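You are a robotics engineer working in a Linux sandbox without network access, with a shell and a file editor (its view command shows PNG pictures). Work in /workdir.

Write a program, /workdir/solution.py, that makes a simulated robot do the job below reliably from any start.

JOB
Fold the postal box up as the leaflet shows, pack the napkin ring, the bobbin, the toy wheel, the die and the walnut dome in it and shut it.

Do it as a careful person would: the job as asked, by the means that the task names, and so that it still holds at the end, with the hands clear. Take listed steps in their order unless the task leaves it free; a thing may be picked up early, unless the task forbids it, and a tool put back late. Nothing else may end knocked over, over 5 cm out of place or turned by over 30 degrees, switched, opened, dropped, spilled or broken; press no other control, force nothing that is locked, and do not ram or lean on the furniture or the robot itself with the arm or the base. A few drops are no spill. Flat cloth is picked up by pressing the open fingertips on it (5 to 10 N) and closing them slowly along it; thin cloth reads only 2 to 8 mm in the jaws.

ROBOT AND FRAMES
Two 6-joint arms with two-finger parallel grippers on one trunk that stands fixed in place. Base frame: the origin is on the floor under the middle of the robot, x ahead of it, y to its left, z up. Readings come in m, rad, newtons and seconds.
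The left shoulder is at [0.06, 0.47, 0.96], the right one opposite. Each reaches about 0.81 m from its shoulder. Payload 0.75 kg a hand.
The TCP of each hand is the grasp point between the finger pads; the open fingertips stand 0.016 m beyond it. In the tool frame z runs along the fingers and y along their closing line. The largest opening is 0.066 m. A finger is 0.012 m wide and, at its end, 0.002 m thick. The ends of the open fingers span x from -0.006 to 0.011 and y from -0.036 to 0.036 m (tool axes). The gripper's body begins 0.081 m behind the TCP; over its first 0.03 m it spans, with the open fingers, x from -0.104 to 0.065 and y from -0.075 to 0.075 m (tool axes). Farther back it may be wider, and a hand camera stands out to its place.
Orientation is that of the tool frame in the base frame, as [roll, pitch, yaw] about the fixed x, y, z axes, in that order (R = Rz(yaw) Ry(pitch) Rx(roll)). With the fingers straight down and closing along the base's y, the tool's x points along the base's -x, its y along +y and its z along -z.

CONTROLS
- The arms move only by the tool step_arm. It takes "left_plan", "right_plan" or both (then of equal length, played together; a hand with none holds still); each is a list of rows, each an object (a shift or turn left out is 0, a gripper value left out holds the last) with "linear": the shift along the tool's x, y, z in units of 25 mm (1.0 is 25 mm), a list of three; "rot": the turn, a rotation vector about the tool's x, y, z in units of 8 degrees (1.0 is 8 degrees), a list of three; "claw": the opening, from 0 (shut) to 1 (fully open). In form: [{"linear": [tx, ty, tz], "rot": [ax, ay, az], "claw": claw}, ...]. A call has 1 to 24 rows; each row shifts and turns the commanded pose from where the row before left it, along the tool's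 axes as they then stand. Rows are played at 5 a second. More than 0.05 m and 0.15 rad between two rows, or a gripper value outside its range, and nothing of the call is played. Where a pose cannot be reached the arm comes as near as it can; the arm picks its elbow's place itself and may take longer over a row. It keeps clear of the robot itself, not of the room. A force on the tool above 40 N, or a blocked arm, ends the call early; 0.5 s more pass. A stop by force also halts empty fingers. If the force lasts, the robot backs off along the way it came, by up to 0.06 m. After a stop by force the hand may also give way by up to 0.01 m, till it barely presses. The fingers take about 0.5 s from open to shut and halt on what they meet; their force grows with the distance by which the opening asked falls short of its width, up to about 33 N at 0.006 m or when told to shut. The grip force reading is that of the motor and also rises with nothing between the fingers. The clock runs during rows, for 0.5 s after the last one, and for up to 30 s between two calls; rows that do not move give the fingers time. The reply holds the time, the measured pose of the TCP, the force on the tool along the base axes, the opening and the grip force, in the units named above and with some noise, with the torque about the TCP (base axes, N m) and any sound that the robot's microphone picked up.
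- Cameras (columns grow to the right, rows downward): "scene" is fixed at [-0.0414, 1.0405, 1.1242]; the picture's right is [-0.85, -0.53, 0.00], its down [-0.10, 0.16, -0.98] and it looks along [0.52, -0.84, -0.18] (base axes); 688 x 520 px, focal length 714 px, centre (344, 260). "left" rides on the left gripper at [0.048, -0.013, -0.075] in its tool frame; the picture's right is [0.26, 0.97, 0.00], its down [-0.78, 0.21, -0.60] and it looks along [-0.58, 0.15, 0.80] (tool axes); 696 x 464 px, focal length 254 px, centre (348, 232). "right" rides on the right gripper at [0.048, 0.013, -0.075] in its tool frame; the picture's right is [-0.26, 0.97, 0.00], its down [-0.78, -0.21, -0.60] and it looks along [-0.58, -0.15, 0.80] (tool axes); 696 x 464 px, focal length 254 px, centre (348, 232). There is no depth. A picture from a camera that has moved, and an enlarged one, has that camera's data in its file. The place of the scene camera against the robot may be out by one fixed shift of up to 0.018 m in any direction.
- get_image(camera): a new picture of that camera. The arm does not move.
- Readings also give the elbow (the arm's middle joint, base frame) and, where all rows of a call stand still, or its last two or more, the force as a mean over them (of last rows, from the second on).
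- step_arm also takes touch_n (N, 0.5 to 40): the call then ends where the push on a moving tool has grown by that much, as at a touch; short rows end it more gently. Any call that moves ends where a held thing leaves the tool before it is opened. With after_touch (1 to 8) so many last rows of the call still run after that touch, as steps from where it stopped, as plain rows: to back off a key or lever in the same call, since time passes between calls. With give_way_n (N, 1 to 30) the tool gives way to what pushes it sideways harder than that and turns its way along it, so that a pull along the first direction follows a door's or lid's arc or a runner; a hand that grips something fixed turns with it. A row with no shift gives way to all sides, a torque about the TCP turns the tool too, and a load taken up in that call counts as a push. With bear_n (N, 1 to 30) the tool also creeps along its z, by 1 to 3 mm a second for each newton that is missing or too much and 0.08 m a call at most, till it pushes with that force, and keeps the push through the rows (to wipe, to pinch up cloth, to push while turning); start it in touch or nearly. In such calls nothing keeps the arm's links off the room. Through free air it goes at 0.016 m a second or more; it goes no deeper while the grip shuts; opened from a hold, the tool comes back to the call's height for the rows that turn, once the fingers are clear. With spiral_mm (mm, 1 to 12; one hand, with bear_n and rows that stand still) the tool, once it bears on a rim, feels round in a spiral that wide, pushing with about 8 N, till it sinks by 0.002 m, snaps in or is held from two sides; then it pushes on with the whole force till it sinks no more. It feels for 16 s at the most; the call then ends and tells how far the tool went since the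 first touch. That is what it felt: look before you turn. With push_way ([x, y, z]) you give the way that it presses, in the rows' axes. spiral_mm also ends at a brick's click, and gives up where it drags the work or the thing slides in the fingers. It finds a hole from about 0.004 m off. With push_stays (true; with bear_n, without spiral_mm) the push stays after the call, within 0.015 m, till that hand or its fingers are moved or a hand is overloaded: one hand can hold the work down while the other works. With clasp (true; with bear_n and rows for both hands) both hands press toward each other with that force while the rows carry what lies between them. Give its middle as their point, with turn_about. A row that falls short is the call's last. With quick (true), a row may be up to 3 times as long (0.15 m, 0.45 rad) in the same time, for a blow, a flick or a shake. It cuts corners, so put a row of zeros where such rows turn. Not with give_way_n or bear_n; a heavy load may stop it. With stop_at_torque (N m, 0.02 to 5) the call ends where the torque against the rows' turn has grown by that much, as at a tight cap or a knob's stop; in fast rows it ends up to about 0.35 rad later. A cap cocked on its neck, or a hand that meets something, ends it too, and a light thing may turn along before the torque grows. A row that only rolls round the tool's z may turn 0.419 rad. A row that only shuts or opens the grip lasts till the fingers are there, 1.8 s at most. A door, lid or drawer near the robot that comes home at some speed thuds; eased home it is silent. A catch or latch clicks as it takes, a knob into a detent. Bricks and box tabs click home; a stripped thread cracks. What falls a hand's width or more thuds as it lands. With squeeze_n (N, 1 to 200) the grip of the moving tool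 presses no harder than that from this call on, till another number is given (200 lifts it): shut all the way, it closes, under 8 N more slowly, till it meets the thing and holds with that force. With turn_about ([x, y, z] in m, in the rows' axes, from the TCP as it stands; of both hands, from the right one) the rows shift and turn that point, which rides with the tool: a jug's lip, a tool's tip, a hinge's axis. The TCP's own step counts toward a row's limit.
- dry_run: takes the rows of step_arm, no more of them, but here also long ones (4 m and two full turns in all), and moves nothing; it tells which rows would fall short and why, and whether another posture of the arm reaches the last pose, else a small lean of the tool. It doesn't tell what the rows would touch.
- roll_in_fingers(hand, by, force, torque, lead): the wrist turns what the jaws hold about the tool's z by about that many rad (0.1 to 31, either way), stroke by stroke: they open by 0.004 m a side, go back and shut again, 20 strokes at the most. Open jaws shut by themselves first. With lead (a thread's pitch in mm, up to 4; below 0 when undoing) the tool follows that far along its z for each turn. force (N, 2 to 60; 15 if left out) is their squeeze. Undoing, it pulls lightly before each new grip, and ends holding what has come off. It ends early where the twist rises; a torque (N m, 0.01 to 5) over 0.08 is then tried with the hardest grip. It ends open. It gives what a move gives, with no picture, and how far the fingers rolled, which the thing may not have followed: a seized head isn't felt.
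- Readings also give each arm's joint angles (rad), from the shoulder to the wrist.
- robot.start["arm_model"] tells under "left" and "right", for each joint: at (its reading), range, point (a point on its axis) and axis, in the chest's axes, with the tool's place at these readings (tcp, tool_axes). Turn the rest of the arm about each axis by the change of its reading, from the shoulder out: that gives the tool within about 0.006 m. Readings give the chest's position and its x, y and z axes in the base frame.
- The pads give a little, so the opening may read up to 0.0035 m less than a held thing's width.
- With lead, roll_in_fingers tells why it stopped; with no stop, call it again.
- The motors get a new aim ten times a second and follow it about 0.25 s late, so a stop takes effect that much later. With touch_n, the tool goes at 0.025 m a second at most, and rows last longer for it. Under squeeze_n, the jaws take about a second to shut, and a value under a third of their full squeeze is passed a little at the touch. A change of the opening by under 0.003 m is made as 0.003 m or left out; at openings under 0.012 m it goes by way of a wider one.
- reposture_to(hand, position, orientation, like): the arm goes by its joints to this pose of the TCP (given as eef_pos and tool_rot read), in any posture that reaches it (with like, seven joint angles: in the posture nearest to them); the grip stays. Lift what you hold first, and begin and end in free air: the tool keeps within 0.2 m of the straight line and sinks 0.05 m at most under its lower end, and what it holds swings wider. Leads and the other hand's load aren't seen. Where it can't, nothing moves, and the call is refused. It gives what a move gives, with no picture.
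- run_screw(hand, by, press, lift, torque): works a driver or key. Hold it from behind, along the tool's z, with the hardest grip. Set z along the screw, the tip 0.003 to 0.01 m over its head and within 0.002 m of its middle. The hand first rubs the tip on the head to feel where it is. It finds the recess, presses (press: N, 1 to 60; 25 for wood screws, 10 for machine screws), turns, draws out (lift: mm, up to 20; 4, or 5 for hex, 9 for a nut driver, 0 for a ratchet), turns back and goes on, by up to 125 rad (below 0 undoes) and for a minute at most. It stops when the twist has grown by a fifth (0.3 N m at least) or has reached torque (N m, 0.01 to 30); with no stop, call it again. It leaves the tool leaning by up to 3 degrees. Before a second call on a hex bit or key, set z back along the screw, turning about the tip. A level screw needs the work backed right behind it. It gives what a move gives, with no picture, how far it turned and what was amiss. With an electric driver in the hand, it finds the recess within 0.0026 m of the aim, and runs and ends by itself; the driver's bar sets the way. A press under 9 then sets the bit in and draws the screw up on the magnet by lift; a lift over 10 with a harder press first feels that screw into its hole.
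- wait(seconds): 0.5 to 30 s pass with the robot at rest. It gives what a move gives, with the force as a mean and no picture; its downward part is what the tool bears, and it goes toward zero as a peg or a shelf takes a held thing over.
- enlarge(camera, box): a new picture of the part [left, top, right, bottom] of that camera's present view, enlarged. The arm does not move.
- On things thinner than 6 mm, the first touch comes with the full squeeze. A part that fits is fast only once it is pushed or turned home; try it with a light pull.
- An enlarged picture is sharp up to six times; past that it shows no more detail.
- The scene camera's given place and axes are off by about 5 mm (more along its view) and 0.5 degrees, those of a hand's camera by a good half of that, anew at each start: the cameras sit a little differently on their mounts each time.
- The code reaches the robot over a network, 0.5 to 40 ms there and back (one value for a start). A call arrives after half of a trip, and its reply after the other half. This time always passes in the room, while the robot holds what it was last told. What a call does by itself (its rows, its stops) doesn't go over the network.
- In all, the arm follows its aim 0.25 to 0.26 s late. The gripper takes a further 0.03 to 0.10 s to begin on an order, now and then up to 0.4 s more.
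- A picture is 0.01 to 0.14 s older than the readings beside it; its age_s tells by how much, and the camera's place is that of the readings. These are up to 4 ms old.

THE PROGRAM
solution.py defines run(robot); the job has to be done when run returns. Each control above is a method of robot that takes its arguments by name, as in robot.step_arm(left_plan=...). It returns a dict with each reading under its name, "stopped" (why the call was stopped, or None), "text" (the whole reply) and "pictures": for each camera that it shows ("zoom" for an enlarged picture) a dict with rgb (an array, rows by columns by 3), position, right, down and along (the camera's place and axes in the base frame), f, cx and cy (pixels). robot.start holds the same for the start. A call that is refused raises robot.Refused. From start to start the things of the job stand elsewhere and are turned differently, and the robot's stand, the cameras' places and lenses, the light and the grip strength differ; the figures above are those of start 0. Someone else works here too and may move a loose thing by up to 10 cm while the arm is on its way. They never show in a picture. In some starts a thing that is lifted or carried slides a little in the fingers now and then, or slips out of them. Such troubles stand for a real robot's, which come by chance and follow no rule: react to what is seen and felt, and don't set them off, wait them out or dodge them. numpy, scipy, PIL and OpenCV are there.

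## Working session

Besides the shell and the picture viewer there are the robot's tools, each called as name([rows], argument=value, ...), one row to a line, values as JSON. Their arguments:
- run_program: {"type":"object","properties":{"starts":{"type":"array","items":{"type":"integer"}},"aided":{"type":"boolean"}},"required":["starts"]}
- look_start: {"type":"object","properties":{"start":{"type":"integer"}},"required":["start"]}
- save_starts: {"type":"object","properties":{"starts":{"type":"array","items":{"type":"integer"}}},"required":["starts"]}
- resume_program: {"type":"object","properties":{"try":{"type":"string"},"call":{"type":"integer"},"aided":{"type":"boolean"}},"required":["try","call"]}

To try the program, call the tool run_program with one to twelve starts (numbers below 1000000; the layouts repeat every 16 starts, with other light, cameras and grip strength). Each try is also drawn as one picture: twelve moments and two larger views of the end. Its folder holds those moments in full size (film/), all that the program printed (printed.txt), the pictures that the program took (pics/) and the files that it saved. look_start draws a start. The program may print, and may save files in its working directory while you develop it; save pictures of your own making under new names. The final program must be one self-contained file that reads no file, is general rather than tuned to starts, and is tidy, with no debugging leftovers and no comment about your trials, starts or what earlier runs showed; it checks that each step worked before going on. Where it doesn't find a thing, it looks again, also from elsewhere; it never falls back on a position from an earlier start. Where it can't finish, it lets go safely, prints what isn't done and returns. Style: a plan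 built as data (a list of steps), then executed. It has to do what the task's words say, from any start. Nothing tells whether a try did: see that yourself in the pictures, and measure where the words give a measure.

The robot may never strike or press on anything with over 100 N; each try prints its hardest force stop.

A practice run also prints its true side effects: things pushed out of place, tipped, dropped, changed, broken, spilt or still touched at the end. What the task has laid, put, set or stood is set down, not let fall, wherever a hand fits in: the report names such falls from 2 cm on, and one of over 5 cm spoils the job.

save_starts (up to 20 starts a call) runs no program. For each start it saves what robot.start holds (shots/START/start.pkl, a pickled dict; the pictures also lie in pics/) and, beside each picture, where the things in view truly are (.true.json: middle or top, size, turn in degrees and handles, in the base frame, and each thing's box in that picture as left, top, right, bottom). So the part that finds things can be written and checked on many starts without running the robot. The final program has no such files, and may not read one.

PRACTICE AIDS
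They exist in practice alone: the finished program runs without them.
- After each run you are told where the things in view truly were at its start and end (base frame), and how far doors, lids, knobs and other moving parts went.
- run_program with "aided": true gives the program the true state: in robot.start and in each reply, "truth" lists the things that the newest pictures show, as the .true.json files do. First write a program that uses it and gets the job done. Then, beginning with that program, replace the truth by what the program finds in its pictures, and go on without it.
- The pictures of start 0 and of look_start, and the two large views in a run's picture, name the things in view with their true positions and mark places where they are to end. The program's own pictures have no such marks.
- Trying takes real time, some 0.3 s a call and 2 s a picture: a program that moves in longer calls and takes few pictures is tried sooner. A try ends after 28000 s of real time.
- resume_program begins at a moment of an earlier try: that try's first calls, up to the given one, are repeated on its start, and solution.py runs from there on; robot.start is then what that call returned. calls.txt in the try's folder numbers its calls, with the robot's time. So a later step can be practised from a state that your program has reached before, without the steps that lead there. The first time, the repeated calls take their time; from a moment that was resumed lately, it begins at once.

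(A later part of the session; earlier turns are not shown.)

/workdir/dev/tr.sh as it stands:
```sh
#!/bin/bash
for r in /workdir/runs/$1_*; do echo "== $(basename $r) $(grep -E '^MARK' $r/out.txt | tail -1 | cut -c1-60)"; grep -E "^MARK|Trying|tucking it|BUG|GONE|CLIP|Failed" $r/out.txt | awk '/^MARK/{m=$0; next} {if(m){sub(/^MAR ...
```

run_program(starts=[81,78,87,88,89,90,91,92,93,94,95,96], aided=true)

```text
start 81: the program ran to its end; ended at 1972 s after 1038 calls; force stops 1, the hardest at 40 N; side effects: none; picture: runs/121_start81/film.png
truly, at the start (base frame, m): postal box middle [0.262, -0.194, 0.741], turned 120.0 degrees; napkin ring middle [0.415, 0.015, 0.754], turned -128.0 degrees; postal box inside top [0.26, -0.195, 0.743], turned 120.0 degrees; bobbin middle [0.496, 0.049, 0.756], turned -125.0 degrees; toy wheel middle [0.463, -0.054, 0.75], turned -127.0 degrees; die middle [0.575, -0.016, 0.755], turned -102.0 degrees; walnut dome middle [0.571, -0.095, 0.754], turned -138.0 degrees; leaflet middle [0.423, -0.413, 0.873], turned -132.0 degrees; postal box left front ear middle [0.408, -0.229, 0.741], turned to -0.0 degrees (shut 90.0, open 0.0); postal box left side middle [0.313, -0.284, 0.741], turned to 0.0 degrees (shut 90.0, open 0.0); postal box right front ear middle [0.306, -0.05, 0.741], turned to -0.0 degrees (shut 90.0, open 0.0); postal box front wall middle [0.356, -0.141, 0.741], turned to -0.0 degrees (shut 90.0, open 0.0); postal box wall top middle [0.377, -0.129, 0.741], turned to -0.0 degrees (shut 90.0, open 0.0); postal box left back ear middle [0.219, -0.337, 0.741], turned to 0.0 degrees (shut 90.0, open 0.0); postal box inner wall middle [0.399, -0.116, 0.741], turned to 0.0 degrees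 (shut 90.0, open 0.0); postal box right side middle [0.21, -0.105, 0.741], turned to 0.0 degrees (shut 90.0, open 0.0)
truly, at the end (base frame, m): postal box middle [0.448, -0.018, 0.741], turned 143.0 degrees; postal box inside top [0.447, -0.019, 0.743], turned 143.0 degrees; leaflet middle [0.423, -0.413, 0.873], turned -132.0 degrees; brass corner pin middle [0.518, 0.378, 0.788], turned -135.0 degrees; brass corner pin middle [0.552, 0.344, 0.788], turned -135.0 degrees; brass corner pin middle [0.586, 0.378, 0.788], turned -135.0 degrees; drilled pin block middle [0.552, 0.378, 0.758], turned -135.0 degrees
truly, parts that move: postal box left front ear turns from 90 (shut) to 0 (open) degrees: -0 at the start, -44.4 to 171.4 on the way, 89.5 at the end; postal box left side turns from 90 (shut) to 0 (open) degrees: 0 at the start, 0 to 153.1 on the way, 88.7 at the end; postal box right front ear turns from 90 (shut) to 0 (open) degrees: -0 at the start, -30.6 to 169.8 on the way, 89.5 at the end; postal box front wall turns from 90 (shut) to 0 (open) degrees: -0 at the start, -1.7 to 90.8 on the way, 89.4 at the end; postal box wall top turns from 90 (shut) to 0 (open) degrees: -0 at the start, -0.2 to 83.6 on the way, 81.4 at the end; postal box left back ear turns from 90 (shut) to 0 (open) degrees: 0 at the start, -44.9 to 170.8 on the way, 89.6 at the end; postal box inner wall turns from 90 (shut) to 0 (open) degrees: 0 at the start, 0 to 153 on the way, 97.5 at the end; postal box right side turns from 90 (shut) to 0 (open) degrees: 0 at the start, 0 to 149.6 on the way, 89.6 at the end

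start 78: the program ran to its end; ended at 2087 s after 1033 calls; force stops 0; side effects: none; picture: runs/121_start78/film.png
truly, at the start (base frame, m): postal box middle [0.531, -0.196, 0.741], turned -175.0 degrees; napkin ring middle [0.456, 0.033, 0.754], turned -90.0 degrees; postal box inside top [0.531, -0.197, 0.743], turned -175.0 degrees; bobbin middle [0.549, 0.169, 0.756], turned -86.0 degrees; toy wheel middle [0.604, 0.059, 0.75], turned -82.0 degrees; die middle [0.572, 0.23, 0.755], turned -72.0 degrees; walnut dome middle [0.642, 0.137, 0.754], turned -84.0 degrees; postal box right front ear middle [0.418, -0.095, 0.741], turned to -0.0 degrees (shut 90.0, open 0.0); postal box right side middle [0.428, -0.205, 0.741], turned to 0.0 degrees (shut 90.0, open 0.0); postal box wall top middle [0.519, -0.063, 0.741], turned to 0.0 degrees (shut 90.0, open 0.0); postal box front wall middle [0.521, -0.088, 0.741], turned to -0.0 degrees (shut 90.0, open 0.0); postal box inner wall middle [0.517, -0.039, 0.741], turned to 0.0 degrees (shut 90.0, open 0.0); postal box right back ear middle [0.438, -0.312, 0.741], turned to 0.0 degrees (shut 90.0, open 0.0); postal box left front ear middle [0.623, -0.077, 0.741], turned to -0.0 degrees (shut 90.0, open 0.0); postal box back wall middle [0.54, -0.304, 0.741], turned to -0.0 degrees (shut 90.0, open 0.0); postal box left side middle [0.633, -0.187, 0.741], turned to 0.0 degrees (shut 90.0, open 0.0)
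truly, at the end (base frame, m): postal box inside top [0.477, -0.016, 0.743], turned -177.0 degrees; brass corner pin middle [0.299, 0.481, 0.788], turned -90.0 degrees; brass corner pin middle [0.299, 0.433, 0.788], turned -90.0 degrees; brass corner pin middle [0.347, 0.481, 0.788], turned -90.0 degrees; brass corner pin middle [0.347, 0.433, 0.788], turned -90.0 degrees; drilled pin block middle [0.323, 0.457, 0.758], turned -90.0 degrees; cross divider middle [0.28, 0.602, 0.771], turned -90.0 degrees; cross divider middle [0.328, 0.602, 0.771], turned -90.0 degrees; cross divider middle [0.376, 0.602, 0.771], turned -90.0 degrees; small slotted board middle [0.328, 0.603, 0.749], turned -90.0 degrees; walnut bay lid middle [0.46, 0.468, 0.756], turned -90.0 degrees; pine bay lid middle [0.46, 0.608, 0.756], turned -90.0 degrees; pine bay lid middle [0.546, 0.468, 0.756], turned -90.0 degrees
truly, parts that move: postal box right front ear turns from 90 (shut) to 0 (open) degrees: -0 at the start, -42.9 to 171.6 on the way, 89.6 at the end; postal box right side turns from 90 (shut) to 0 (open) degrees: 0 at the start, 0 to 152.8 on the way, 89.6 at the end; postal box wall top turns from 90 (shut) to 0 (open) degrees: 0 at the start, -0.3 to 80.8 on the way, 78.4 at the end; postal box front wall turns from 90 (shut) to 0 (open) degrees: -0 at the start, -0.9 to 92.6 on the way, 89.5 at the end; postal box inner wall turns from 90 (shut) to 0 (open) degrees: 0 at the start, 0 to 154.5 on the way, 100.5 at the end; postal box right back ear turns from 90 (shut) to 0 (open) degrees: 0 at the start, -43.3 to 172 on the way, 89.6 at the end; postal box left front ear turns from 90 (shut) to 0 (open) degrees: -0 at the start, -31.6 to 170.4 on the way, 89.6 at the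 end; postal box back wall turns from 90 (shut) to 0 (open) degrees: -0 at the start, -1.2 to 90.6 on the way, 87.3 at the end

start 87: the program ran to its end; ended at 1809 s after 965 calls; force stops 1, the hardest at 40 N; side effects: none; picture: runs/121_start87/film.png
truly, at the start (base frame, m): postal box middle [0.28, -0.165, 0.741], turned 139.0 degrees; napkin ring middle [0.421, 0.006, 0.754], turned -135.0 degrees; postal box inside top [0.279, -0.166, 0.743], turned 139.0 degrees; bobbin middle [0.448, 0.064, 0.756], turned -142.0 degrees; toy wheel middle [0.487, -0.059, 0.75], turned -165.0 degrees; die middle [0.577, 0.027, 0.755], turned -85.0 degrees; walnut dome middle [0.567, -0.173, 0.754], turned -126.0 degrees; postal box left side middle [0.358, -0.232, 0.741], turned to 0.0 degrees (shut 90.0, open 0.0); postal box left front ear middle [0.43, -0.149, 0.741], turned to -0.0 degrees (shut 90.0, open 0.0); postal box front wall middle [0.35, -0.083, 0.741], turned to -0.0 degrees (shut 90.0, open 0.0); postal box wall top middle [0.367, -0.064, 0.741], turned to 0.0 degrees (shut 90.0, open 0.0); postal box inner wall middle [0.383, -0.046, 0.741], turned to 0.0 degrees (shut 90.0, open 0.0); leaflet middle [0.421, -0.421, 0.873], turned -134.0 degrees; postal box left back ear middle [0.288, -0.314, 0.741], turned to 0.0 degrees (shut 90.0, open 0.0); postal box back wall middle [0.209, -0.247, 0.741], turned to -0.0 degrees (shut 90.0, open 0.0); postal box right side middle [0.202, -0.098, 0.741], turned to 0.0 degrees (shut 90.0, open 0.0)
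truly, at the end (base frame, m): postal box inside top [0.388, -0.062, 0.743], turned 154.0 degrees; leaflet middle [0.421, -0.421, 0.873], turned -134.0 degrees; brass corner pin middle [0.518, 0.378, 0.788], turned -135.0 degrees; brass corner pin middle [0.552, 0.412, 0.788], turned -135.0 degrees; brass corner pin middle [0.552, 0.344, 0.788], turned -135.0 degrees; brass corner pin middle [0.586, 0.378, 0.788], turned -135.0 degrees; drilled pin block middle [0.552, 0.378, 0.758], turned -135.0 degrees
truly, parts that move: postal box left side turns from 90 (shut) to 0 (open) degrees: 0 at the start, 0 to 151 on the way, 88.6 at the end; postal box left front ear turns from 90 (shut) to 0 (open) degrees: -0 at the start, -37.8 to 172 on the way, 89.5 at the end; postal box front wall turns from 90 (shut) to 0 (open) degrees: -0 at the start, -1.1 to 90.8 on the way, 89.4 at the end; postal box wall top turns from 90 (shut) to 0 (open) degrees: 0 at the start, -0.4 to 81.3 on the way, 79.9 at the end; postal box inner wall turns from 90 (shut) to 0 (open) degrees: 0 at the start, -1.3 to 151.4 on the way, 99 at the end; postal box left back ear turns from 90 (shut) to 0 (open) degrees: 0 at the start, -38.3 to 169.2 on the way, 89.6 at the end; postal box back wall turns from 90 (shut) to 0 (open) degrees: -0 at the start, -2.5 to 90.6 on the way, 87.2 at the end; postal box right side turns from 90 (shut) to 0 (open) degrees: 0 at the start, 0 to 148.4 on the way, 89.4 at the end

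start 88: the program ran to its end; ended at 1779 s after 925 calls; force stops 1, the hardest at 46 N; side effects: none; picture: runs/121_start88/film.png
truly, at the start (base frame, m): postal box middle [0.265, -0.175, 0.741], turned 138.0 degrees; napkin ring middle [0.471, -0.032, 0.754], turned -155.0 degrees; postal box inside top [0.264, -0.176, 0.743], turned 138.0 degrees; bobbin middle [0.555, 0.063, 0.756], turned -162.0 degrees; toy wheel middle [0.509, -0.136, 0.75], turned -169.0 degrees; die middle [0.579, -0.002, 0.755], turned -113.0 degrees; walnut dome middle [0.568, -0.097, 0.754], turned -155.0 degrees; leaflet middle [0.44, -0.408, 0.873], turned -136.0 degrees; postal box left side middle [0.342, -0.244, 0.741], turned to 0.0 degrees (shut 90.0, open 0.0); postal box left front ear middle [0.415, -0.161, 0.741], turned to -0.0 degrees (shut 90.0, open 0.0); postal box left back ear middle [0.27, -0.324, 0.741], turned to 0.0 degrees (shut 90.0, open 0.0); postal box front wall middle [0.337, -0.094, 0.741], turned to -0.0 degrees (shut 90.0, open 0.0); postal box right front ear middle [0.261, -0.024, 0.741], turned to -0.0 degrees (shut 90.0, open 0.0); postal box inner wall middle [0.369, -0.057, 0.741], turned to 0.0 degrees (shut 90.0, open 0.0); postal box wall top middle [0.353, -0.076, 0.741], turned to 0.0 degrees (shut 90.0, open 0.0); postal box back wall middle [0.193, -0.256, 0.741], turned to -0.0 degrees (shut 90.0, open 0.0)
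truly, at the end (base frame, m): postal box middle [0.452, 0.019, 0.741], turned 141.0 degrees; postal box inside top [0.451, 0.018, 0.743], turned 141.0 degrees; leaflet middle [0.44, -0.408, 0.873], turned -136.0 degrees
truly, parts that move: postal box left side turns from 90 (shut) to 0 (open) degrees: 0 at the start, 0 to 150.4 on the way, 88.5 at the end; postal box left front ear turns from 90 (shut) to 0 (open) degrees: -0 at the start, -33.9 to 172 on the way, 89.5 at the end; postal box left back ear turns from 90 (shut) to 0 (open) degrees: 0 at the start, -34.4 to 170.3 on the way, 89.6 at the end; postal box front wall turns from 90 (shut) to 0 (open) degrees: -0 at the start, -2 to 90.8 on the way, 89.4 at the end; postal box right front ear turns from 90 (shut) to 0 (open) degrees: -0 at the start, -35.7 to 170.2 on the way, 89.5 at the end; postal box inner wall turns from 90 (shut) to 0 (open) degrees: 0 at the start, -0.2 to 154.7 on the way, 100.4 at the end; postal box wall top turns from 90 (shut) to 0 (open) degrees: 0 at the start, -0.4 to 81 on the way, 78.5 at the end; postal box back wall turns from 90 (shut) to 0 (open) degrees: -0 at the start, -1.3 to 90.6 on the way, 87.2 at the end

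start 89: the program ran to its end; ended at 1762 s after 920 calls; force stops 0; side effects: none; picture: runs/121_start89/film.png
truly, at the start (base frame, m): postal box middle [0.305, -0.189, 0.741], turned 125.0 degrees; napkin ring middle [0.467, -0.006, 0.754], turned -119.0 degrees; postal box inside top [0.303, -0.19, 0.743], turned 125.0 degrees; bobbin middle [0.498, 0.078, 0.756], turned -147.0 degrees; toy wheel middle [0.503, -0.073, 0.75], turned -99.0 degrees; die middle [0.617, -0.067, 0.755], turned -158.0 degrees; walnut dome middle [0.568, -0.172, 0.754], turned -121.0 degrees; leaflet middle [0.418, -0.435, 0.873], turned -135.0 degrees; postal box left side middle [0.364, -0.274, 0.741], turned to 0.0 degrees (shut 90.0, open 0.0); postal box left front ear middle [0.454, -0.21, 0.741], turned to -0.0 degrees (shut 90.0, open 0.0); postal box left back ear middle [0.276, -0.335, 0.741], turned to 0.0 degrees (shut 90.0, open 0.0); postal box front wall middle [0.393, -0.127, 0.741], turned to -0.0 degrees (shut 90.0, open 0.0); postal box wall top middle [0.414, -0.113, 0.741], turned to 0.0 degrees (shut 90.0, open 0.0); postal box inner wall middle [0.434, -0.099, 0.741], turned to 0.0 degrees (shut 90.0, open 0.0); postal box back wall middle [0.216, -0.251, 0.741], turned to -0.0 degrees (shut 90.0, open 0.0); postal box right front ear middle [0.336, -0.042, 0.741], turned to -0.0 degrees (shut 90.0, open 0.0)
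truly, at the end (base frame, m): postal box inside top [0.438, -0.008, 0.743], turned 143.0 degrees; leaflet middle [0.418, -0.435, 0.873], turned -135.0 degrees; brass corner pin middle [0.518, 0.378, 0.788], turned -135.0 degrees; brass corner pin middle [0.552, 0.344, 0.788], turned -135.0 degrees; brass corner pin middle [0.586, 0.378, 0.788], turned -135.0 degrees; drilled pin block middle [0.552, 0.378, 0.758], turned -135.0 degrees
truly, parts that move: postal box left side turns from 90 (shut) to 0 (open) degrees: 0 at the start, 0 to 150.5 on the way, 88.5 at the end; postal box left front ear turns from 90 (shut) to 0 (open) degrees: -0 at the start, -35.1 to 172 on the way, 89.6 at the end; postal box left back ear turns from 90 (shut) to 0 (open) degrees: 0 at the start, -35.6 to 171.3 on the way, 90.8 at the end; postal box front wall turns from 90 (shut) to 0 (open) degrees: -0 at the start, -0.9 to 90.9 on the way, 89.5 at the end; postal box wall top turns from 90 (shut) to 0 (open) degrees: 0 at the start, -0.3 to 80.2 on the way, 78.1 at the end; postal box inner wall turns from 90 (shut) to 0 (open) degrees: 0 at the start, 0 to 154.5 on the way, 100.8 at the end; postal box back wall turns from 90 (shut) to 0 (open) degrees: -0 at the start, -2.4 to 90.6 on the way, 87.8 at the end; postal box right front ear turns from 90 (shut) to 0 (open) degrees: -0 at the start, -28 to 169 on the way, 89.6 at the end

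start 90: the program ran to its end; ended at 1625 s after 873 calls; force stops 0; side effects: none; picture: runs/121_start90/film.png
truly, at the start (base frame, m): postal box middle [0.258, -0.25, 0.741], turned 133.0 degrees; napkin ring middle [0.496, -0.037, 0.754], turned -132.0 degrees; postal box inside top [0.257, -0.252, 0.743], turned 133.0 degrees; bobbin middle [0.514, 0.044, 0.756], turned -129.0 degrees; toy wheel middle [0.485, -0.138, 0.75], turned -158.0 degrees; die middle [0.576, 0.009, 0.755], turned -133.0 degrees; walnut dome middle [0.561, -0.088, 0.754], turned -121.0 degrees; leaflet middle [0.41, -0.431, 0.873], turned -135.0 degrees; postal box front wall middle [0.338, -0.177, 0.741], turned to -0.0 degrees (shut 90.0, open 0.0); postal box wall top middle [0.356, -0.16, 0.741], turned to 0.0 degrees (shut 90.0, open 0.0); postal box left front ear middle [0.409, -0.252, 0.741], turned to -0.0 degrees (shut 90.0, open 0.0); postal box inner wall middle [0.374, -0.144, 0.741], turned to 0.0 degrees (shut 90.0, open 0.0); postal box right front ear middle [0.27, -0.1, 0.741], turned to -0.0 degrees (shut 90.0, open 0.0); postal box left side middle [0.328, -0.326, 0.741], turned to 0.0 degrees (shut 90.0, open 0.0); postal box right side middle [0.188, -0.174, 0.741], turned to 0.0 degrees (shut 90.0, open 0.0); postal box back wall middle [0.178, -0.324, 0.741], turned to -0.0 degrees (shut 90.0, open 0.0)
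truly, at the end (base frame, m): postal box middle [0.438, 0.006, 0.741], turned 143.0 degrees; postal box inside top [0.437, 0.004, 0.743], turned 143.0 degrees; leaflet middle [0.41, -0.431, 0.873], turned -135.0 degrees; brass corner pin middle [0.518, 0.378, 0.788], turned -135.0 degrees; brass corner pin middle [0.552, 0.344, 0.788], turned -135.0 degrees; brass corner pin middle [0.586, 0.378, 0.788], turned -135.0 degrees; drilled pin block middle [0.552, 0.378, 0.758], turned -135.0 degrees
truly, parts that move: postal box front wall turns from 90 (shut) to 0 (open) degrees: -0 at the start, -1 to 90.7 on the way, 89.4 at the end; postal box wall top turns from 90 (shut) to 0 (open) degrees: 0 at the start, -0.4 to 82.4 on the way, 79.8 at the end; postal box left front ear turns from 90 (shut) to 0 (open) degrees: -0 at the start, -34.3 to 172 on the way, 89.5 at the end; postal box inner wall turns from 90 (shut) to 0 (open) degrees: 0 at the start, -0.2 to 154.5 on the way, 99.1 at the end; postal box right front ear turns from 90 (shut) to 0 (open) degrees: -0 at the start, -31.9 to 172 on the way, 89.5 at the end; postal box left side turns from 90 (shut) to 0 (open) degrees: 0 at the start, 0 to 150.2 on the way, 88.6 at the end; postal box right side turns from 90 (shut) to 0 (open) degrees: 0 at the start, 0 to 149.8 on the way, 89.5 at the end; postal box back wall turns from 90 (shut) to 0 (open) degrees: -0 at the start, -3.1 to 90.6 on the way, 87.2 at the end

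start 91: the program ran to its end; ended at 1708 s after 898 calls; force stops 0; side effects: none; picture: runs/121_start91/film.png
truly, at the start (base frame, m): postal box middle [0.317, -0.192, 0.741], turned 139.0 degrees; napkin ring middle [0.454, 0.048, 0.754], turned -151.0 degrees; postal box inside top [0.316, -0.193, 0.743], turned 139.0 degrees; bobbin middle [0.566, 0.068, 0.756], turned -143.0 degrees; toy wheel middle [0.487, -0.028, 0.75], turned -164.0 degrees; die middle [0.603, -0.064, 0.755], turned -113.0 degrees; walnut dome middle [0.541, -0.11, 0.754], turned -99.0 degrees; postal box left side middle [0.395, -0.259, 0.741], turned to 0.0 degrees (shut 90.0, open 0.0); leaflet middle [0.421, -0.425, 0.873], turned -135.0 degrees; postal box left front ear middle [0.467, -0.175, 0.741], turned to -0.0 degrees (shut 90.0, open 0.0); postal box left back ear middle [0.325, -0.34, 0.741], turned to 0.0 degrees (shut 90.0, open 0.0); postal box front wall middle [0.388, -0.11, 0.741], turned to -0.0 degrees (shut 90.0, open 0.0); postal box back wall middle [0.247, -0.274, 0.741], turned to -0.0 degrees (shut 90.0, open 0.0); postal box wall top middle [0.404, -0.091, 0.741], turned to 0.0 degrees (shut 90.0, open 0.0); postal box inner wall middle [0.42, -0.072, 0.741], turned to 0.0 degrees (shut 90.0, open 0.0); postal box right side middle [0.239, -0.124, 0.741], turned to 0.0 degrees (shut 90.0, open 0.0)
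truly, at the end (base frame, m): postal box middle [0.45, 0.007, 0.741], turned 143.0 degrees; postal box inside top [0.449, 0.005, 0.743], turned 143.0 degrees; leaflet middle [0.421, -0.425, 0.873], turned -135.0 degrees
truly, parts that move: postal box left side turns from 90 (shut) to 0 (open) degrees: 0 at the start, 0 to 148.6 on the way, 88.8 at the end; postal box left front ear turns from 90 (shut) to 0 (open) degrees: -0 at the start, -27.9 to 172 on the way, 89.5 at the end; postal box left back ear turns from 90 (shut) to 0 (open) degrees: 0 at the start, -28 to 172 on the way, 89.8 at the end; postal box front wall turns from 90 (shut) to 0 (open) degrees: -0 at the start, -2.8 to 91 on the way, 89.3 at the end; postal box back wall turns from 90 (shut) to 0 (open) degrees: -0 at the start, -1.7 to 90.6 on the way, 87.4 at the end; postal box wall top turns from 90 (shut) to 0 (open) degrees: 0 at the start, -0.3 to 86.3 on the way, 84.7 at the end; postal box inner wall turns from 90 (shut) to 0 (open) degrees: 0 at the start, -1.4 to 123.2 on the way, 94.3 at the end; postal box right side turns from 90 (shut) to 0 (open) degrees: 0 at the start, 0 to 150.1 on the way, 89.5 at the end

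start 92: the program ran to its end; ended at 1839 s after 948 calls; force stops 2, the hardest at 59 N; side effects: none; picture: runs/121_start92/film.png
truly, at the start (base frame, m): postal box middle [0.277, -0.226, 0.741], turned 135.0 degrees; napkin ring middle [0.415, -0.021, 0.754], turned -156.0 degrees; postal box inside top [0.276, -0.227, 0.743], turned 135.0 degrees; bobbin middle [0.515, 0.066, 0.756], turned -105.0 degrees; toy wheel middle [0.492, -0.065, 0.75], turned -113.0 degrees; die middle [0.546, -0.118, 0.755], turned -159.0 degrees; walnut dome middle [0.606, -0.071, 0.754], turned -168.0 degrees; leaflet middle [0.399, -0.445, 0.873], turned -136.0 degrees; postal box left side middle [0.35, -0.299, 0.741], turned to 0.0 degrees (shut 90.0, open 0.0); postal box right front ear middle [0.283, -0.075, 0.741], turned to -0.0 degrees (shut 90.0, open 0.0); postal box left front ear middle [0.428, -0.221, 0.741], turned to -0.0 degrees (shut 90.0, open 0.0); postal box front wall middle [0.354, -0.149, 0.741], turned to -0.0 degrees (shut 90.0, open 0.0); postal box wall top middle [0.372, -0.132, 0.741], turned to 0.0 degrees (shut 90.0, open 0.0); postal box inner wall middle [0.389, -0.114, 0.741], turned to 0.0 degrees (shut 90.0, open 0.0); postal box left back ear middle [0.274, -0.374, 0.741], turned to 0.0 degrees (shut 90.0, open 0.0); postal box back wall middle [0.201, -0.302, 0.741], turned to -0.0 degrees (shut 90.0, open 0.0)
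truly, at the end (base frame, m): postal box middle [0.461, -0.03, 0.741], turned 146.0 degrees; napkin ring middle [0.469, -0.08, 0.757], turned 160.0 degrees; postal box inside top [0.461, -0.031, 0.743], turned 146.0 degrees; bobbin middle [0.46, -0.032, 0.759], turned -89.0 degrees; toy wheel middle [0.411, -0.043, 0.753], turned 171.0 degrees; die middle [0.509, -0.021, 0.758], turned 180.0 degrees; walnut dome middle [0.647, 0.02, 0.754], turned -177.0 degrees; leaflet middle [0.399, -0.445, 0.873], turned -136.0 degrees; postal box lid flap middle [0.312, -0.252, 0.857], turned to 58.4 degrees (shut 90.0, open 0.0); postal box left lid wing middle [0.418, -0.23, 0.817], turned to 94.8 degrees (shut 90.0, open 0.0); postal box lid middle [0.352, -0.192, 0.801], turned to -1.1 degrees (shut 90.0, open 0.0); postal box right lid wing middle [0.294, -0.147, 0.817], turned to 102.0 degrees (shut 90.0, open 0.0)
truly, parts that move: postal box left side turns from 90 (shut) to 0 (open) degrees: 0 at the start, 0 to 147.6 on the way, 88.5 at the end; postal box right front ear turns from 90 (shut) to 0 (open) degrees: -0 at the start, -35.9 to 172 on the way, 89.5 at the end; postal box left front ear turns from 90 (shut) to 0 (open) degrees: -0 at the start, -26.4 to 171.8 on the way, 89.5 at the end; postal box front wall turns from 90 (shut) to 0 (open) degrees: -0 at the start, -1.2 to 90.8 on the way, 89.5 at the end; postal box wall top turns from 90 (shut) to 0 (open) degrees: 0 at the start, -0.3 to 79.4 on the way, 78.2 at the end; postal box inner wall turns from 90 (shut) to 0 (open) degrees: 0 at the start, -0.1 to 154.5 on the way, 100.6 at the end; postal box left back ear turns from 90 (shut) to 0 (open) degrees: 0 at the start, -26.8 to 172 on the way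, 89.3 at the end; postal box back wall turns from 90 (shut) to 0 (open) degrees: -0 at the start, -2.3 to 42.5 on the way, 29.4 at the end

start 93: the program ran to its end; ended at 1992 s after 1019 calls; force stops 10, the hardest at 60 N; side effects: none; picture: runs/121_start93/film.png
truly, at the start (base frame, m): postal box middle [0.27, -0.239, 0.741], turned 124.0 degrees; napkin ring middle [0.471, -0.063, 0.754], turned -118.0 degrees; postal box inside top [0.269, -0.24, 0.743], turned 124.0 degrees; bobbin middle [0.488, 0.062, 0.756], turned -115.0 degrees; toy wheel middle [0.36, -0.028, 0.75], turned -165.0 degrees; die middle [0.533, -0.163, 0.755], turned -89.0 degrees; walnut dome middle [0.569, -0.092, 0.754], turned -126.0 degrees; leaflet middle [0.421, -0.425, 0.873], turned -135.0 degrees; postal box left front ear middle [0.419, -0.264, 0.741], turned to -0.0 degrees (shut 90.0, open 0.0); postal box front wall middle [0.361, -0.179, 0.741], turned to -0.0 degrees (shut 90.0, open 0.0); postal box wall top middle [0.381, -0.166, 0.741], turned to -0.0 degrees (shut 90.0, open 0.0); postal box left side middle [0.327, -0.325, 0.741], turned to 0.0 degrees (shut 90.0, open 0.0); postal box inner wall middle [0.402, -0.152, 0.742], turned to 0.0 degrees (shut 90.0, open 0.0); postal box right front ear middle [0.306, -0.092, 0.741], turned to -0.0 degrees (shut 90.0, open 0.0); postal box left back ear middle [0.238, -0.384, 0.741], turned to 0.0 degrees (shut 90.0, open 0.0); postal box right side middle [0.213, -0.153, 0.741], turned to 0.0 degrees (shut 90.0, open 0.0)
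truly, at the end (base frame, m): postal box middle [0.465, 0.018, 0.741], turned 142.0 degrees; napkin ring middle [0.598, -0.037, 0.754], turned -148.0 degrees; postal box inside top [0.464, 0.017, 0.743], turned 142.0 degrees; bobbin middle [0.639, -0.085, 0.756], turned -101.0 degrees; toy wheel middle [0.628, -0.151, 0.75], turned 180.0 degrees; die middle [0.533, -0.163, 0.755], turned -89.0 degrees; walnut dome middle [0.569, -0.092, 0.754], turned -126.0 degrees; leaflet middle [0.421, -0.425, 0.873], turned -135.0 degrees; postal box lid flap middle [0.281, -0.215, 0.788], turned to 59.6 degrees (shut 90.0, open 0.0); postal box left lid wing middle [0.393, -0.193, 0.777], turned to 102.0 degrees (shut 90.0, open 0.0)
truly, parts that move: postal box left front ear turns from 90 (shut) to 0 (open) degrees: -0 at the start, -35.8 to 171.3 on the way, 89.5 at the end; postal box front wall turns from 90 (shut) to 0 (open) degrees: -0 at the start, -2.2 to 90.7 on the way, 89.4 at the end; postal box wall top turns from 90 (shut) to 0 (open) degrees: -0 at the start, -0.4 to 82.5 on the way, 80.1 at the end; postal box left side turns from 90 (shut) to 0 (open) degrees: 0 at the start, 0 to 150.6 on the way, 88.6 at the end; postal box inner wall turns from 90 (shut) to 0 (open) degrees: 0 at the start, 0 to 154.5 on the way, 98.8 at the end; postal box right front ear turns from 90 (shut) to 0 (open) degrees: -0 at the start, -38.5 to 169.4 on the way, 89.5 at the end; postal box left back ear turns from 90 (shut) to 0 (open) degrees: 0 at the start, -36.3 to 172 on the way, 88.3 at the end; postal box right side turns from 90 (shut) to 0 (open) degrees: 0 at the start, 0 to 151.4 on the way, 88.6 at the end

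start 94: the program ran to its end; ended at 2023 s after 1026 calls; force stops 1, the hardest at 40 N; side effects: none; picture: runs/121_start94/film.png
truly, at the start (base frame, m): postal box middle [0.531, -0.196, 0.741], turned -175.0 degrees; napkin ring middle [0.456, 0.033, 0.754], turned -90.0 degrees; postal box inside top [0.531, -0.197, 0.743], turned -175.0 degrees; bobbin middle [0.549, 0.169, 0.756], turned -86.0 degrees; toy wheel middle [0.604, 0.059, 0.75], turned -82.0 degrees; die middle [0.572, 0.23, 0.755], turned -72.0 degrees; walnut dome middle [0.642, 0.137, 0.754], turned -84.0 degrees; postal box right front ear middle [0.418, -0.095, 0.741], turned to -0.0 degrees (shut 90.0, open 0.0); brass corner pin middle [0.347, 0.433, 0.788], turned -90.0 degrees; postal box right side middle [0.428, -0.205, 0.741], turned to 0.0 degrees (shut 90.0, open 0.0); brass corner pin middle [0.299, 0.433, 0.788], turned -90.0 degrees; brass corner pin middle [0.347, 0.481, 0.788], turned -90.0 degrees; walnut bay lid middle [0.46, 0.468, 0.756], turned -90.0 degrees; postal box front wall middle [0.521, -0.088, 0.741], turned to -0.0 degrees (shut 90.0, open 0.0); postal box wall top middle [0.519, -0.063, 0.741], turned to 0.0 degrees (shut 90.0, open 0.0); pine bay lid middle [0.546, 0.468, 0.756], turned -90.0 degrees
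truly, at the end (base frame, m): postal box inside top [0.483, -0.045, 0.743], turned 173.0 degrees; brass corner pin middle [0.299, 0.481, 0.788], turned -90.0 degrees; brass corner pin middle [0.299, 0.433, 0.788], turned -90.0 degrees; brass corner pin middle [0.347, 0.481, 0.788], turned -90.0 degrees; brass corner pin middle [0.347, 0.433, 0.788], turned -90.0 degrees; drilled pin block middle [0.323, 0.457, 0.758], turned -90.0 degrees; cross divider middle [0.28, 0.602, 0.771], turned -90.0 degrees; cross divider middle [0.328, 0.602, 0.771], turned -90.0 degrees; cross divider middle [0.376, 0.602, 0.771], turned -90.0 degrees; small slotted board middle [0.328, 0.603, 0.749], turned -90.0 degrees; walnut bay lid middle [0.46, 0.468, 0.756], turned -90.0 degrees; pine bay lid middle [0.46, 0.608, 0.756], turned -90.0 degrees; pine bay lid middle [0.546, 0.468, 0.756], turned -90.0 degrees
truly, parts that move: postal box right front ear turns from 90 (shut) to 0 (open) degrees: -0 at the start, -41.7 to 171.9 on the way, 89.5 at the end; postal box right side turns from 90 (shut) to 0 (open) degrees: 0 at the start, 0 to 152.3 on the way, 89.3 at the end; postal box front wall turns from 90 (shut) to 0 (open) degrees: -0 at the start, -2.5 to 90.7 on the way, 89.3 at the end; postal box wall top turns from 90 (shut) to 0 (open) degrees: 0 at the start, -0.3 to 89.4 on the way, 87.1 at the end; postal box inner wall turns from 90 (shut) to 0 (open) degrees: 0 at the start, 0 to 143.2 on the way, 91.9 at the end; postal box right back ear turns from 90 (shut) to 0 (open) degrees: 0 at the start, -42.2 to 171.5 on the way, 89.7 at the end; postal box back wall turns from 90 (shut) to 0 (open) degrees: -0 at the start, -0.8 to 90.6 on the way, 87.4 at the end; postal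 box left side turns from 90 (shut) to 0 (open) degrees: 0 at the start, 0 to 153.8 on the way, 88.9 at the end

start 95: the program ran to its end; ended at 1761 s after 927 calls; force stops 0; side effects: none; picture: runs/121_start95/film.png
truly, at the start (base frame, m): postal box middle [0.308, -0.21, 0.741], turned 140.0 degrees; napkin ring middle [0.46, 0.038, 0.754], turned -167.0 degrees; postal box inside top [0.307, -0.211, 0.743], turned 140.0 degrees; bobbin middle [0.519, 0.08, 0.756], turned -146.0 degrees; toy wheel middle [0.514, -0.096, 0.75], turned -135.0 degrees; die middle [0.545, 0.003, 0.755], turned -97.0 degrees; walnut dome middle [0.59, -0.114, 0.754], turned -120.0 degrees; leaflet middle [0.424, -0.413, 0.873], turned -133.0 degrees; postal box left side middle [0.388, -0.276, 0.741], turned to 0.0 degrees (shut 90.0, open 0.0); postal box left back ear middle [0.318, -0.358, 0.741], turned to 0.0 degrees (shut 90.0, open 0.0); postal box left front ear middle [0.458, -0.191, 0.741], turned to -0.0 degrees (shut 90.0, open 0.0); postal box back wall middle [0.239, -0.293, 0.741], turned to -0.0 degrees (shut 90.0, open 0.0); postal box front wall middle [0.378, -0.126, 0.741], turned to -0.0 degrees (shut 90.0, open 0.0); postal box right front ear middle [0.3, -0.059, 0.741], turned to -0.0 degrees (shut 90.0, open 0.0); postal box wall top middle [0.394, -0.107, 0.741], turned to 0.0 degrees (shut 90.0, open 0.0); postal box right side middle [0.229, -0.143, 0.741], turned to 0.0 degrees (shut 90.0, open 0.0)
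truly, at the end (base frame, m): postal box middle [0.407, -0.046, 0.741], turned 150.0 degrees; postal box inside top [0.406, -0.047, 0.743], turned 150.0 degrees; leaflet middle [0.424, -0.413, 0.873], turned -133.0 degrees; brass corner pin middle [0.552, 0.344, 0.788], turned -135.0 degrees; brass corner pin middle [0.586, 0.378, 0.788], turned -135.0 degrees
truly, parts that move: postal box left side turns from 90 (shut) to 0 (open) degrees: 0 at the start, 0 to 152.6 on the way, 88.7 at the end; postal box left back ear turns from 90 (shut) to 0 (open) degrees: 0 at the start, -42.9 to 172 on the way, 89.6 at the end; postal box left front ear turns from 90 (shut) to 0 (open) degrees: -0 at the start, -42.5 to 172 on the way, 89.5 at the end; postal box back wall turns from 90 (shut) to 0 (open) degrees: -0 at the start, -1.9 to 90.6 on the way, 87.3 at the end; postal box front wall turns from 90 (shut) to 0 (open) degrees: -0 at the start, -1.8 to 90.7 on the way, 89.4 at the end; postal box right front ear turns from 90 (shut) to 0 (open) degrees: -0 at the start, -34.5 to 172 on the way, 89.5 at the end; postal box wall top turns from 90 (shut) to 0 (open) degrees: 0 at the start, -0.4 to 84.6 on the way, 82.5 at the end; postal box right side turns from 90 (shut) to 0 (open) degrees: 0 at the start, 0 to 150.4 on the way, 89.6 at the end

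start 96: the program ran to its end; ended at 1946 s after 1030 calls; force stops 0; side effects: none; picture: runs/121_start96/film.png
truly, at the start (base frame, m): postal box middle [0.539, -0.195, 0.741], turned 179.0 degrees; napkin ring middle [0.47, 0.077, 0.754], turned -84.0 degrees; postal box inside top [0.539, -0.196, 0.743], turned 179.0 degrees; bobbin middle [0.589, 0.221, 0.756], turned -76.0 degrees; toy wheel middle [0.591, 0.071, 0.75], turned -118.0 degrees; die middle [0.695, 0.192, 0.755], turned -42.0 degrees; walnut dome middle [0.663, 0.124, 0.754], turned -111.0 degrees; brass corner pin middle [0.347, 0.433, 0.788], turned -90.0 degrees; brass corner pin middle [0.299, 0.433, 0.788], turned -90.0 degrees; postal box right front ear middle [0.438, -0.083, 0.741], turned to -0.0 degrees (shut 90.0, open 0.0); brass corner pin middle [0.347, 0.481, 0.788], turned -90.0 degrees; brass corner pin middle [0.299, 0.481, 0.788], turned -90.0 degrees; postal box right side middle [0.436, -0.193, 0.741], turned to 0.0 degrees (shut 90.0, open 0.0); drilled pin block middle [0.323, 0.457, 0.758], turned -90.0 degrees; walnut bay lid middle [0.46, 0.468, 0.756], turned -90.0 degrees; postal box front wall middle [0.541, -0.086, 0.741], turned to -0.0 degrees (shut 90.0, open 0.0)
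truly, at the end (base frame, m): postal box inside top [0.49, -0.017, 0.743], turned 178.0 degrees
truly, parts that move: postal box right front ear turns from 90 (shut) to 0 (open) degrees: -0 at the start, -39.9 to 172 on the way, 89.5 at the end; postal box right side turns from 90 (shut) to 0 (open) degrees: 0 at the start, 0 to 151.9 on the way, 89.4 at the end; postal box front wall turns from 90 (shut) to 0 (open) degrees: -0 at the start, -2.4 to 90.6 on the way, 89.4 at the end; postal box right back ear turns from 90 (shut) to 0 (open) degrees: 0 at the start, -40.4 to 172 on the way, 89.4 at the end; postal box back wall turns from 90 (shut) to 0 (open) degrees: -0 at the start, -1.1 to 90.6 on the way, 87.6 at the end; postal box left back ear turns from 90 (shut) to 0 (open) degrees: 0 at the start, -28.8 to 172 on the way, 90.2 at the end; postal box left side turns from 90 (shut) to 0 (open) degrees: 0 at the start, 0 to 149.1 on the way, 88.5 at the end; postal box lid turns from 90 (shut) to 0 (open) degrees: 0 at the start, -0.9 to 94.1 on the way, 94.1 at the end
```

```bash
cd /workdir; bash dev/tr.sh 121
```

```text
== 121_start78 MARK 1031 2079s 1578s  [30] end
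  [11] bend the inner wall to 40 degrees
     the toy wheel is not in the fingers.
  [14] lock the front wall
     the toy wheel is not in the fingers.
     the toy wheel was not where it had been seen.
  [25] pack the toy wheel
     something is under the toy wheel.
== 121_start81 MARK 1036 1966s 1483s  [30] end
  [19] fold the lid flap to 25 degrees
     a move of the right arm was stopped in row 1 (right hand): the force on the tool passed its limit at 40 N (the
  [24] pack the bobbin
     the bobbin is not in the fingers.
== 121_start87 MARK 963 1802s 1378s  [30] end
  [3] fold the left side to 24 degrees
     a move of the right arm was stopped in row 1 (right hand): the force on the tool passed its limit at 40 N (the
== 121_start88 MARK 923 1773s 1383s  [30] end
  [15] fold the right lid wing to 50 degrees
     the die was not where it had been seen.
  [17] fold the left lid wing to 50 degrees
     a move of the right arm was stopped in row 11 (right hand): the force on the tool passed its limit at 46 N (th
== 121_start89 MARK 918 1756s 1408s  [30] end
== 121_start90 MARK 871 1618s 1313s  [30] end
== 121_start91 MARK 896 1702s 1369s  [30] end
  [0] fold the right side to 24 degrees
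     the walnut dome was not where it had been seen.
== 121_start92 MARK 899 1730s 1349s  [27] pack the walnut dome
  [22] raise the back wall
     a move of the right arm was stopped in row 3 (right hand): the force on the tool passed its limit at 59 N (the
     a move of the right arm was stopped in row 3 (right hand): the force on the tool passed its limit at 47 N (the
  [27] pack the walnut dome
     there is no place for the box where the hands can do this.
     there is no place for the box where the hands can do this.
     there is no place for the box where the hands can do this.
     there is no place for the box where the hands can do this.
     there is no place for the box where the hands can do this.
     there is no place for the box where the hands can do this.
     there is no place for the box where the hands can do this.
     there is no place for the box where the hands can do this.
         raise Failed(f"could not {step.what}")
     lib.Failed: could not pack the walnut dome
== 121_start93 MARK 700 1320s 1097s  [22] raise the back wall
  [22] raise the back wall
     a move of the right arm was stopped in row 2 (right hand): the force on the tool passed its limit at 48 N (the
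     a move of the right arm was stopped in row 3 (right hand): the force on the tool passed its limit at 53 N (the
     a move of the right arm was stopped in row 3 (right hand): the force on the tool passed its limit at 60 N (the
     a move of the right arm was stopped in row 3 (right hand): the force on the tool passed its limit at 46 N (the
     a move of the right arm was stopped in row 2 (right hand): the force on the tool passed its limit at 54 N (the
     a move of the right arm was stopped in row 3 (right hand): the force on the tool passed its limit at 50 N (the
     a move of the right arm was stopped in row 3 (right hand): the force on the tool passed its limit at 52 N (the
     a move of the right arm was stopped in row 3 (right hand): the force on the tool passed its limit at 43 N (the
     a move of the right arm was stopped in row 6 (right hand): the force on the tool passed its limit at 41 N (the
     a move of the right arm was stopped in row 2 (right hand): the force on the tool passed its limit at 58 N (the
         raise Failed(f"could not {step.what}")
     lib.Failed: could not raise the back wall
== 121_start94 MARK 1024 2015s 1559s  [30] end
  [2] fold the right side to 84 degrees
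     a move of the right arm was stopped in row 7 (right hand): the force on the tool passed its limit at 40 N (the
  [23] pack the napkin ring
     no hand can bring the napkin ring there.
  [25] pack the toy wheel
     the toy wheel was not where it had been seen.
        CLIP 934 row 1 (row 1: the arm can't take that pose from this posture; short by 0.0 m and 0.052 rad)
== 121_start95 MARK 925 1755s 1367s  [30] end
== 121_start96 MARK 1028 1938s 1499s  [30] end
  [25] pack the toy wheel
        CLIP 920 row 1 (row 1: the arm can't take that pose from this posture; short by 0.0 m and 0.052 rad)
```

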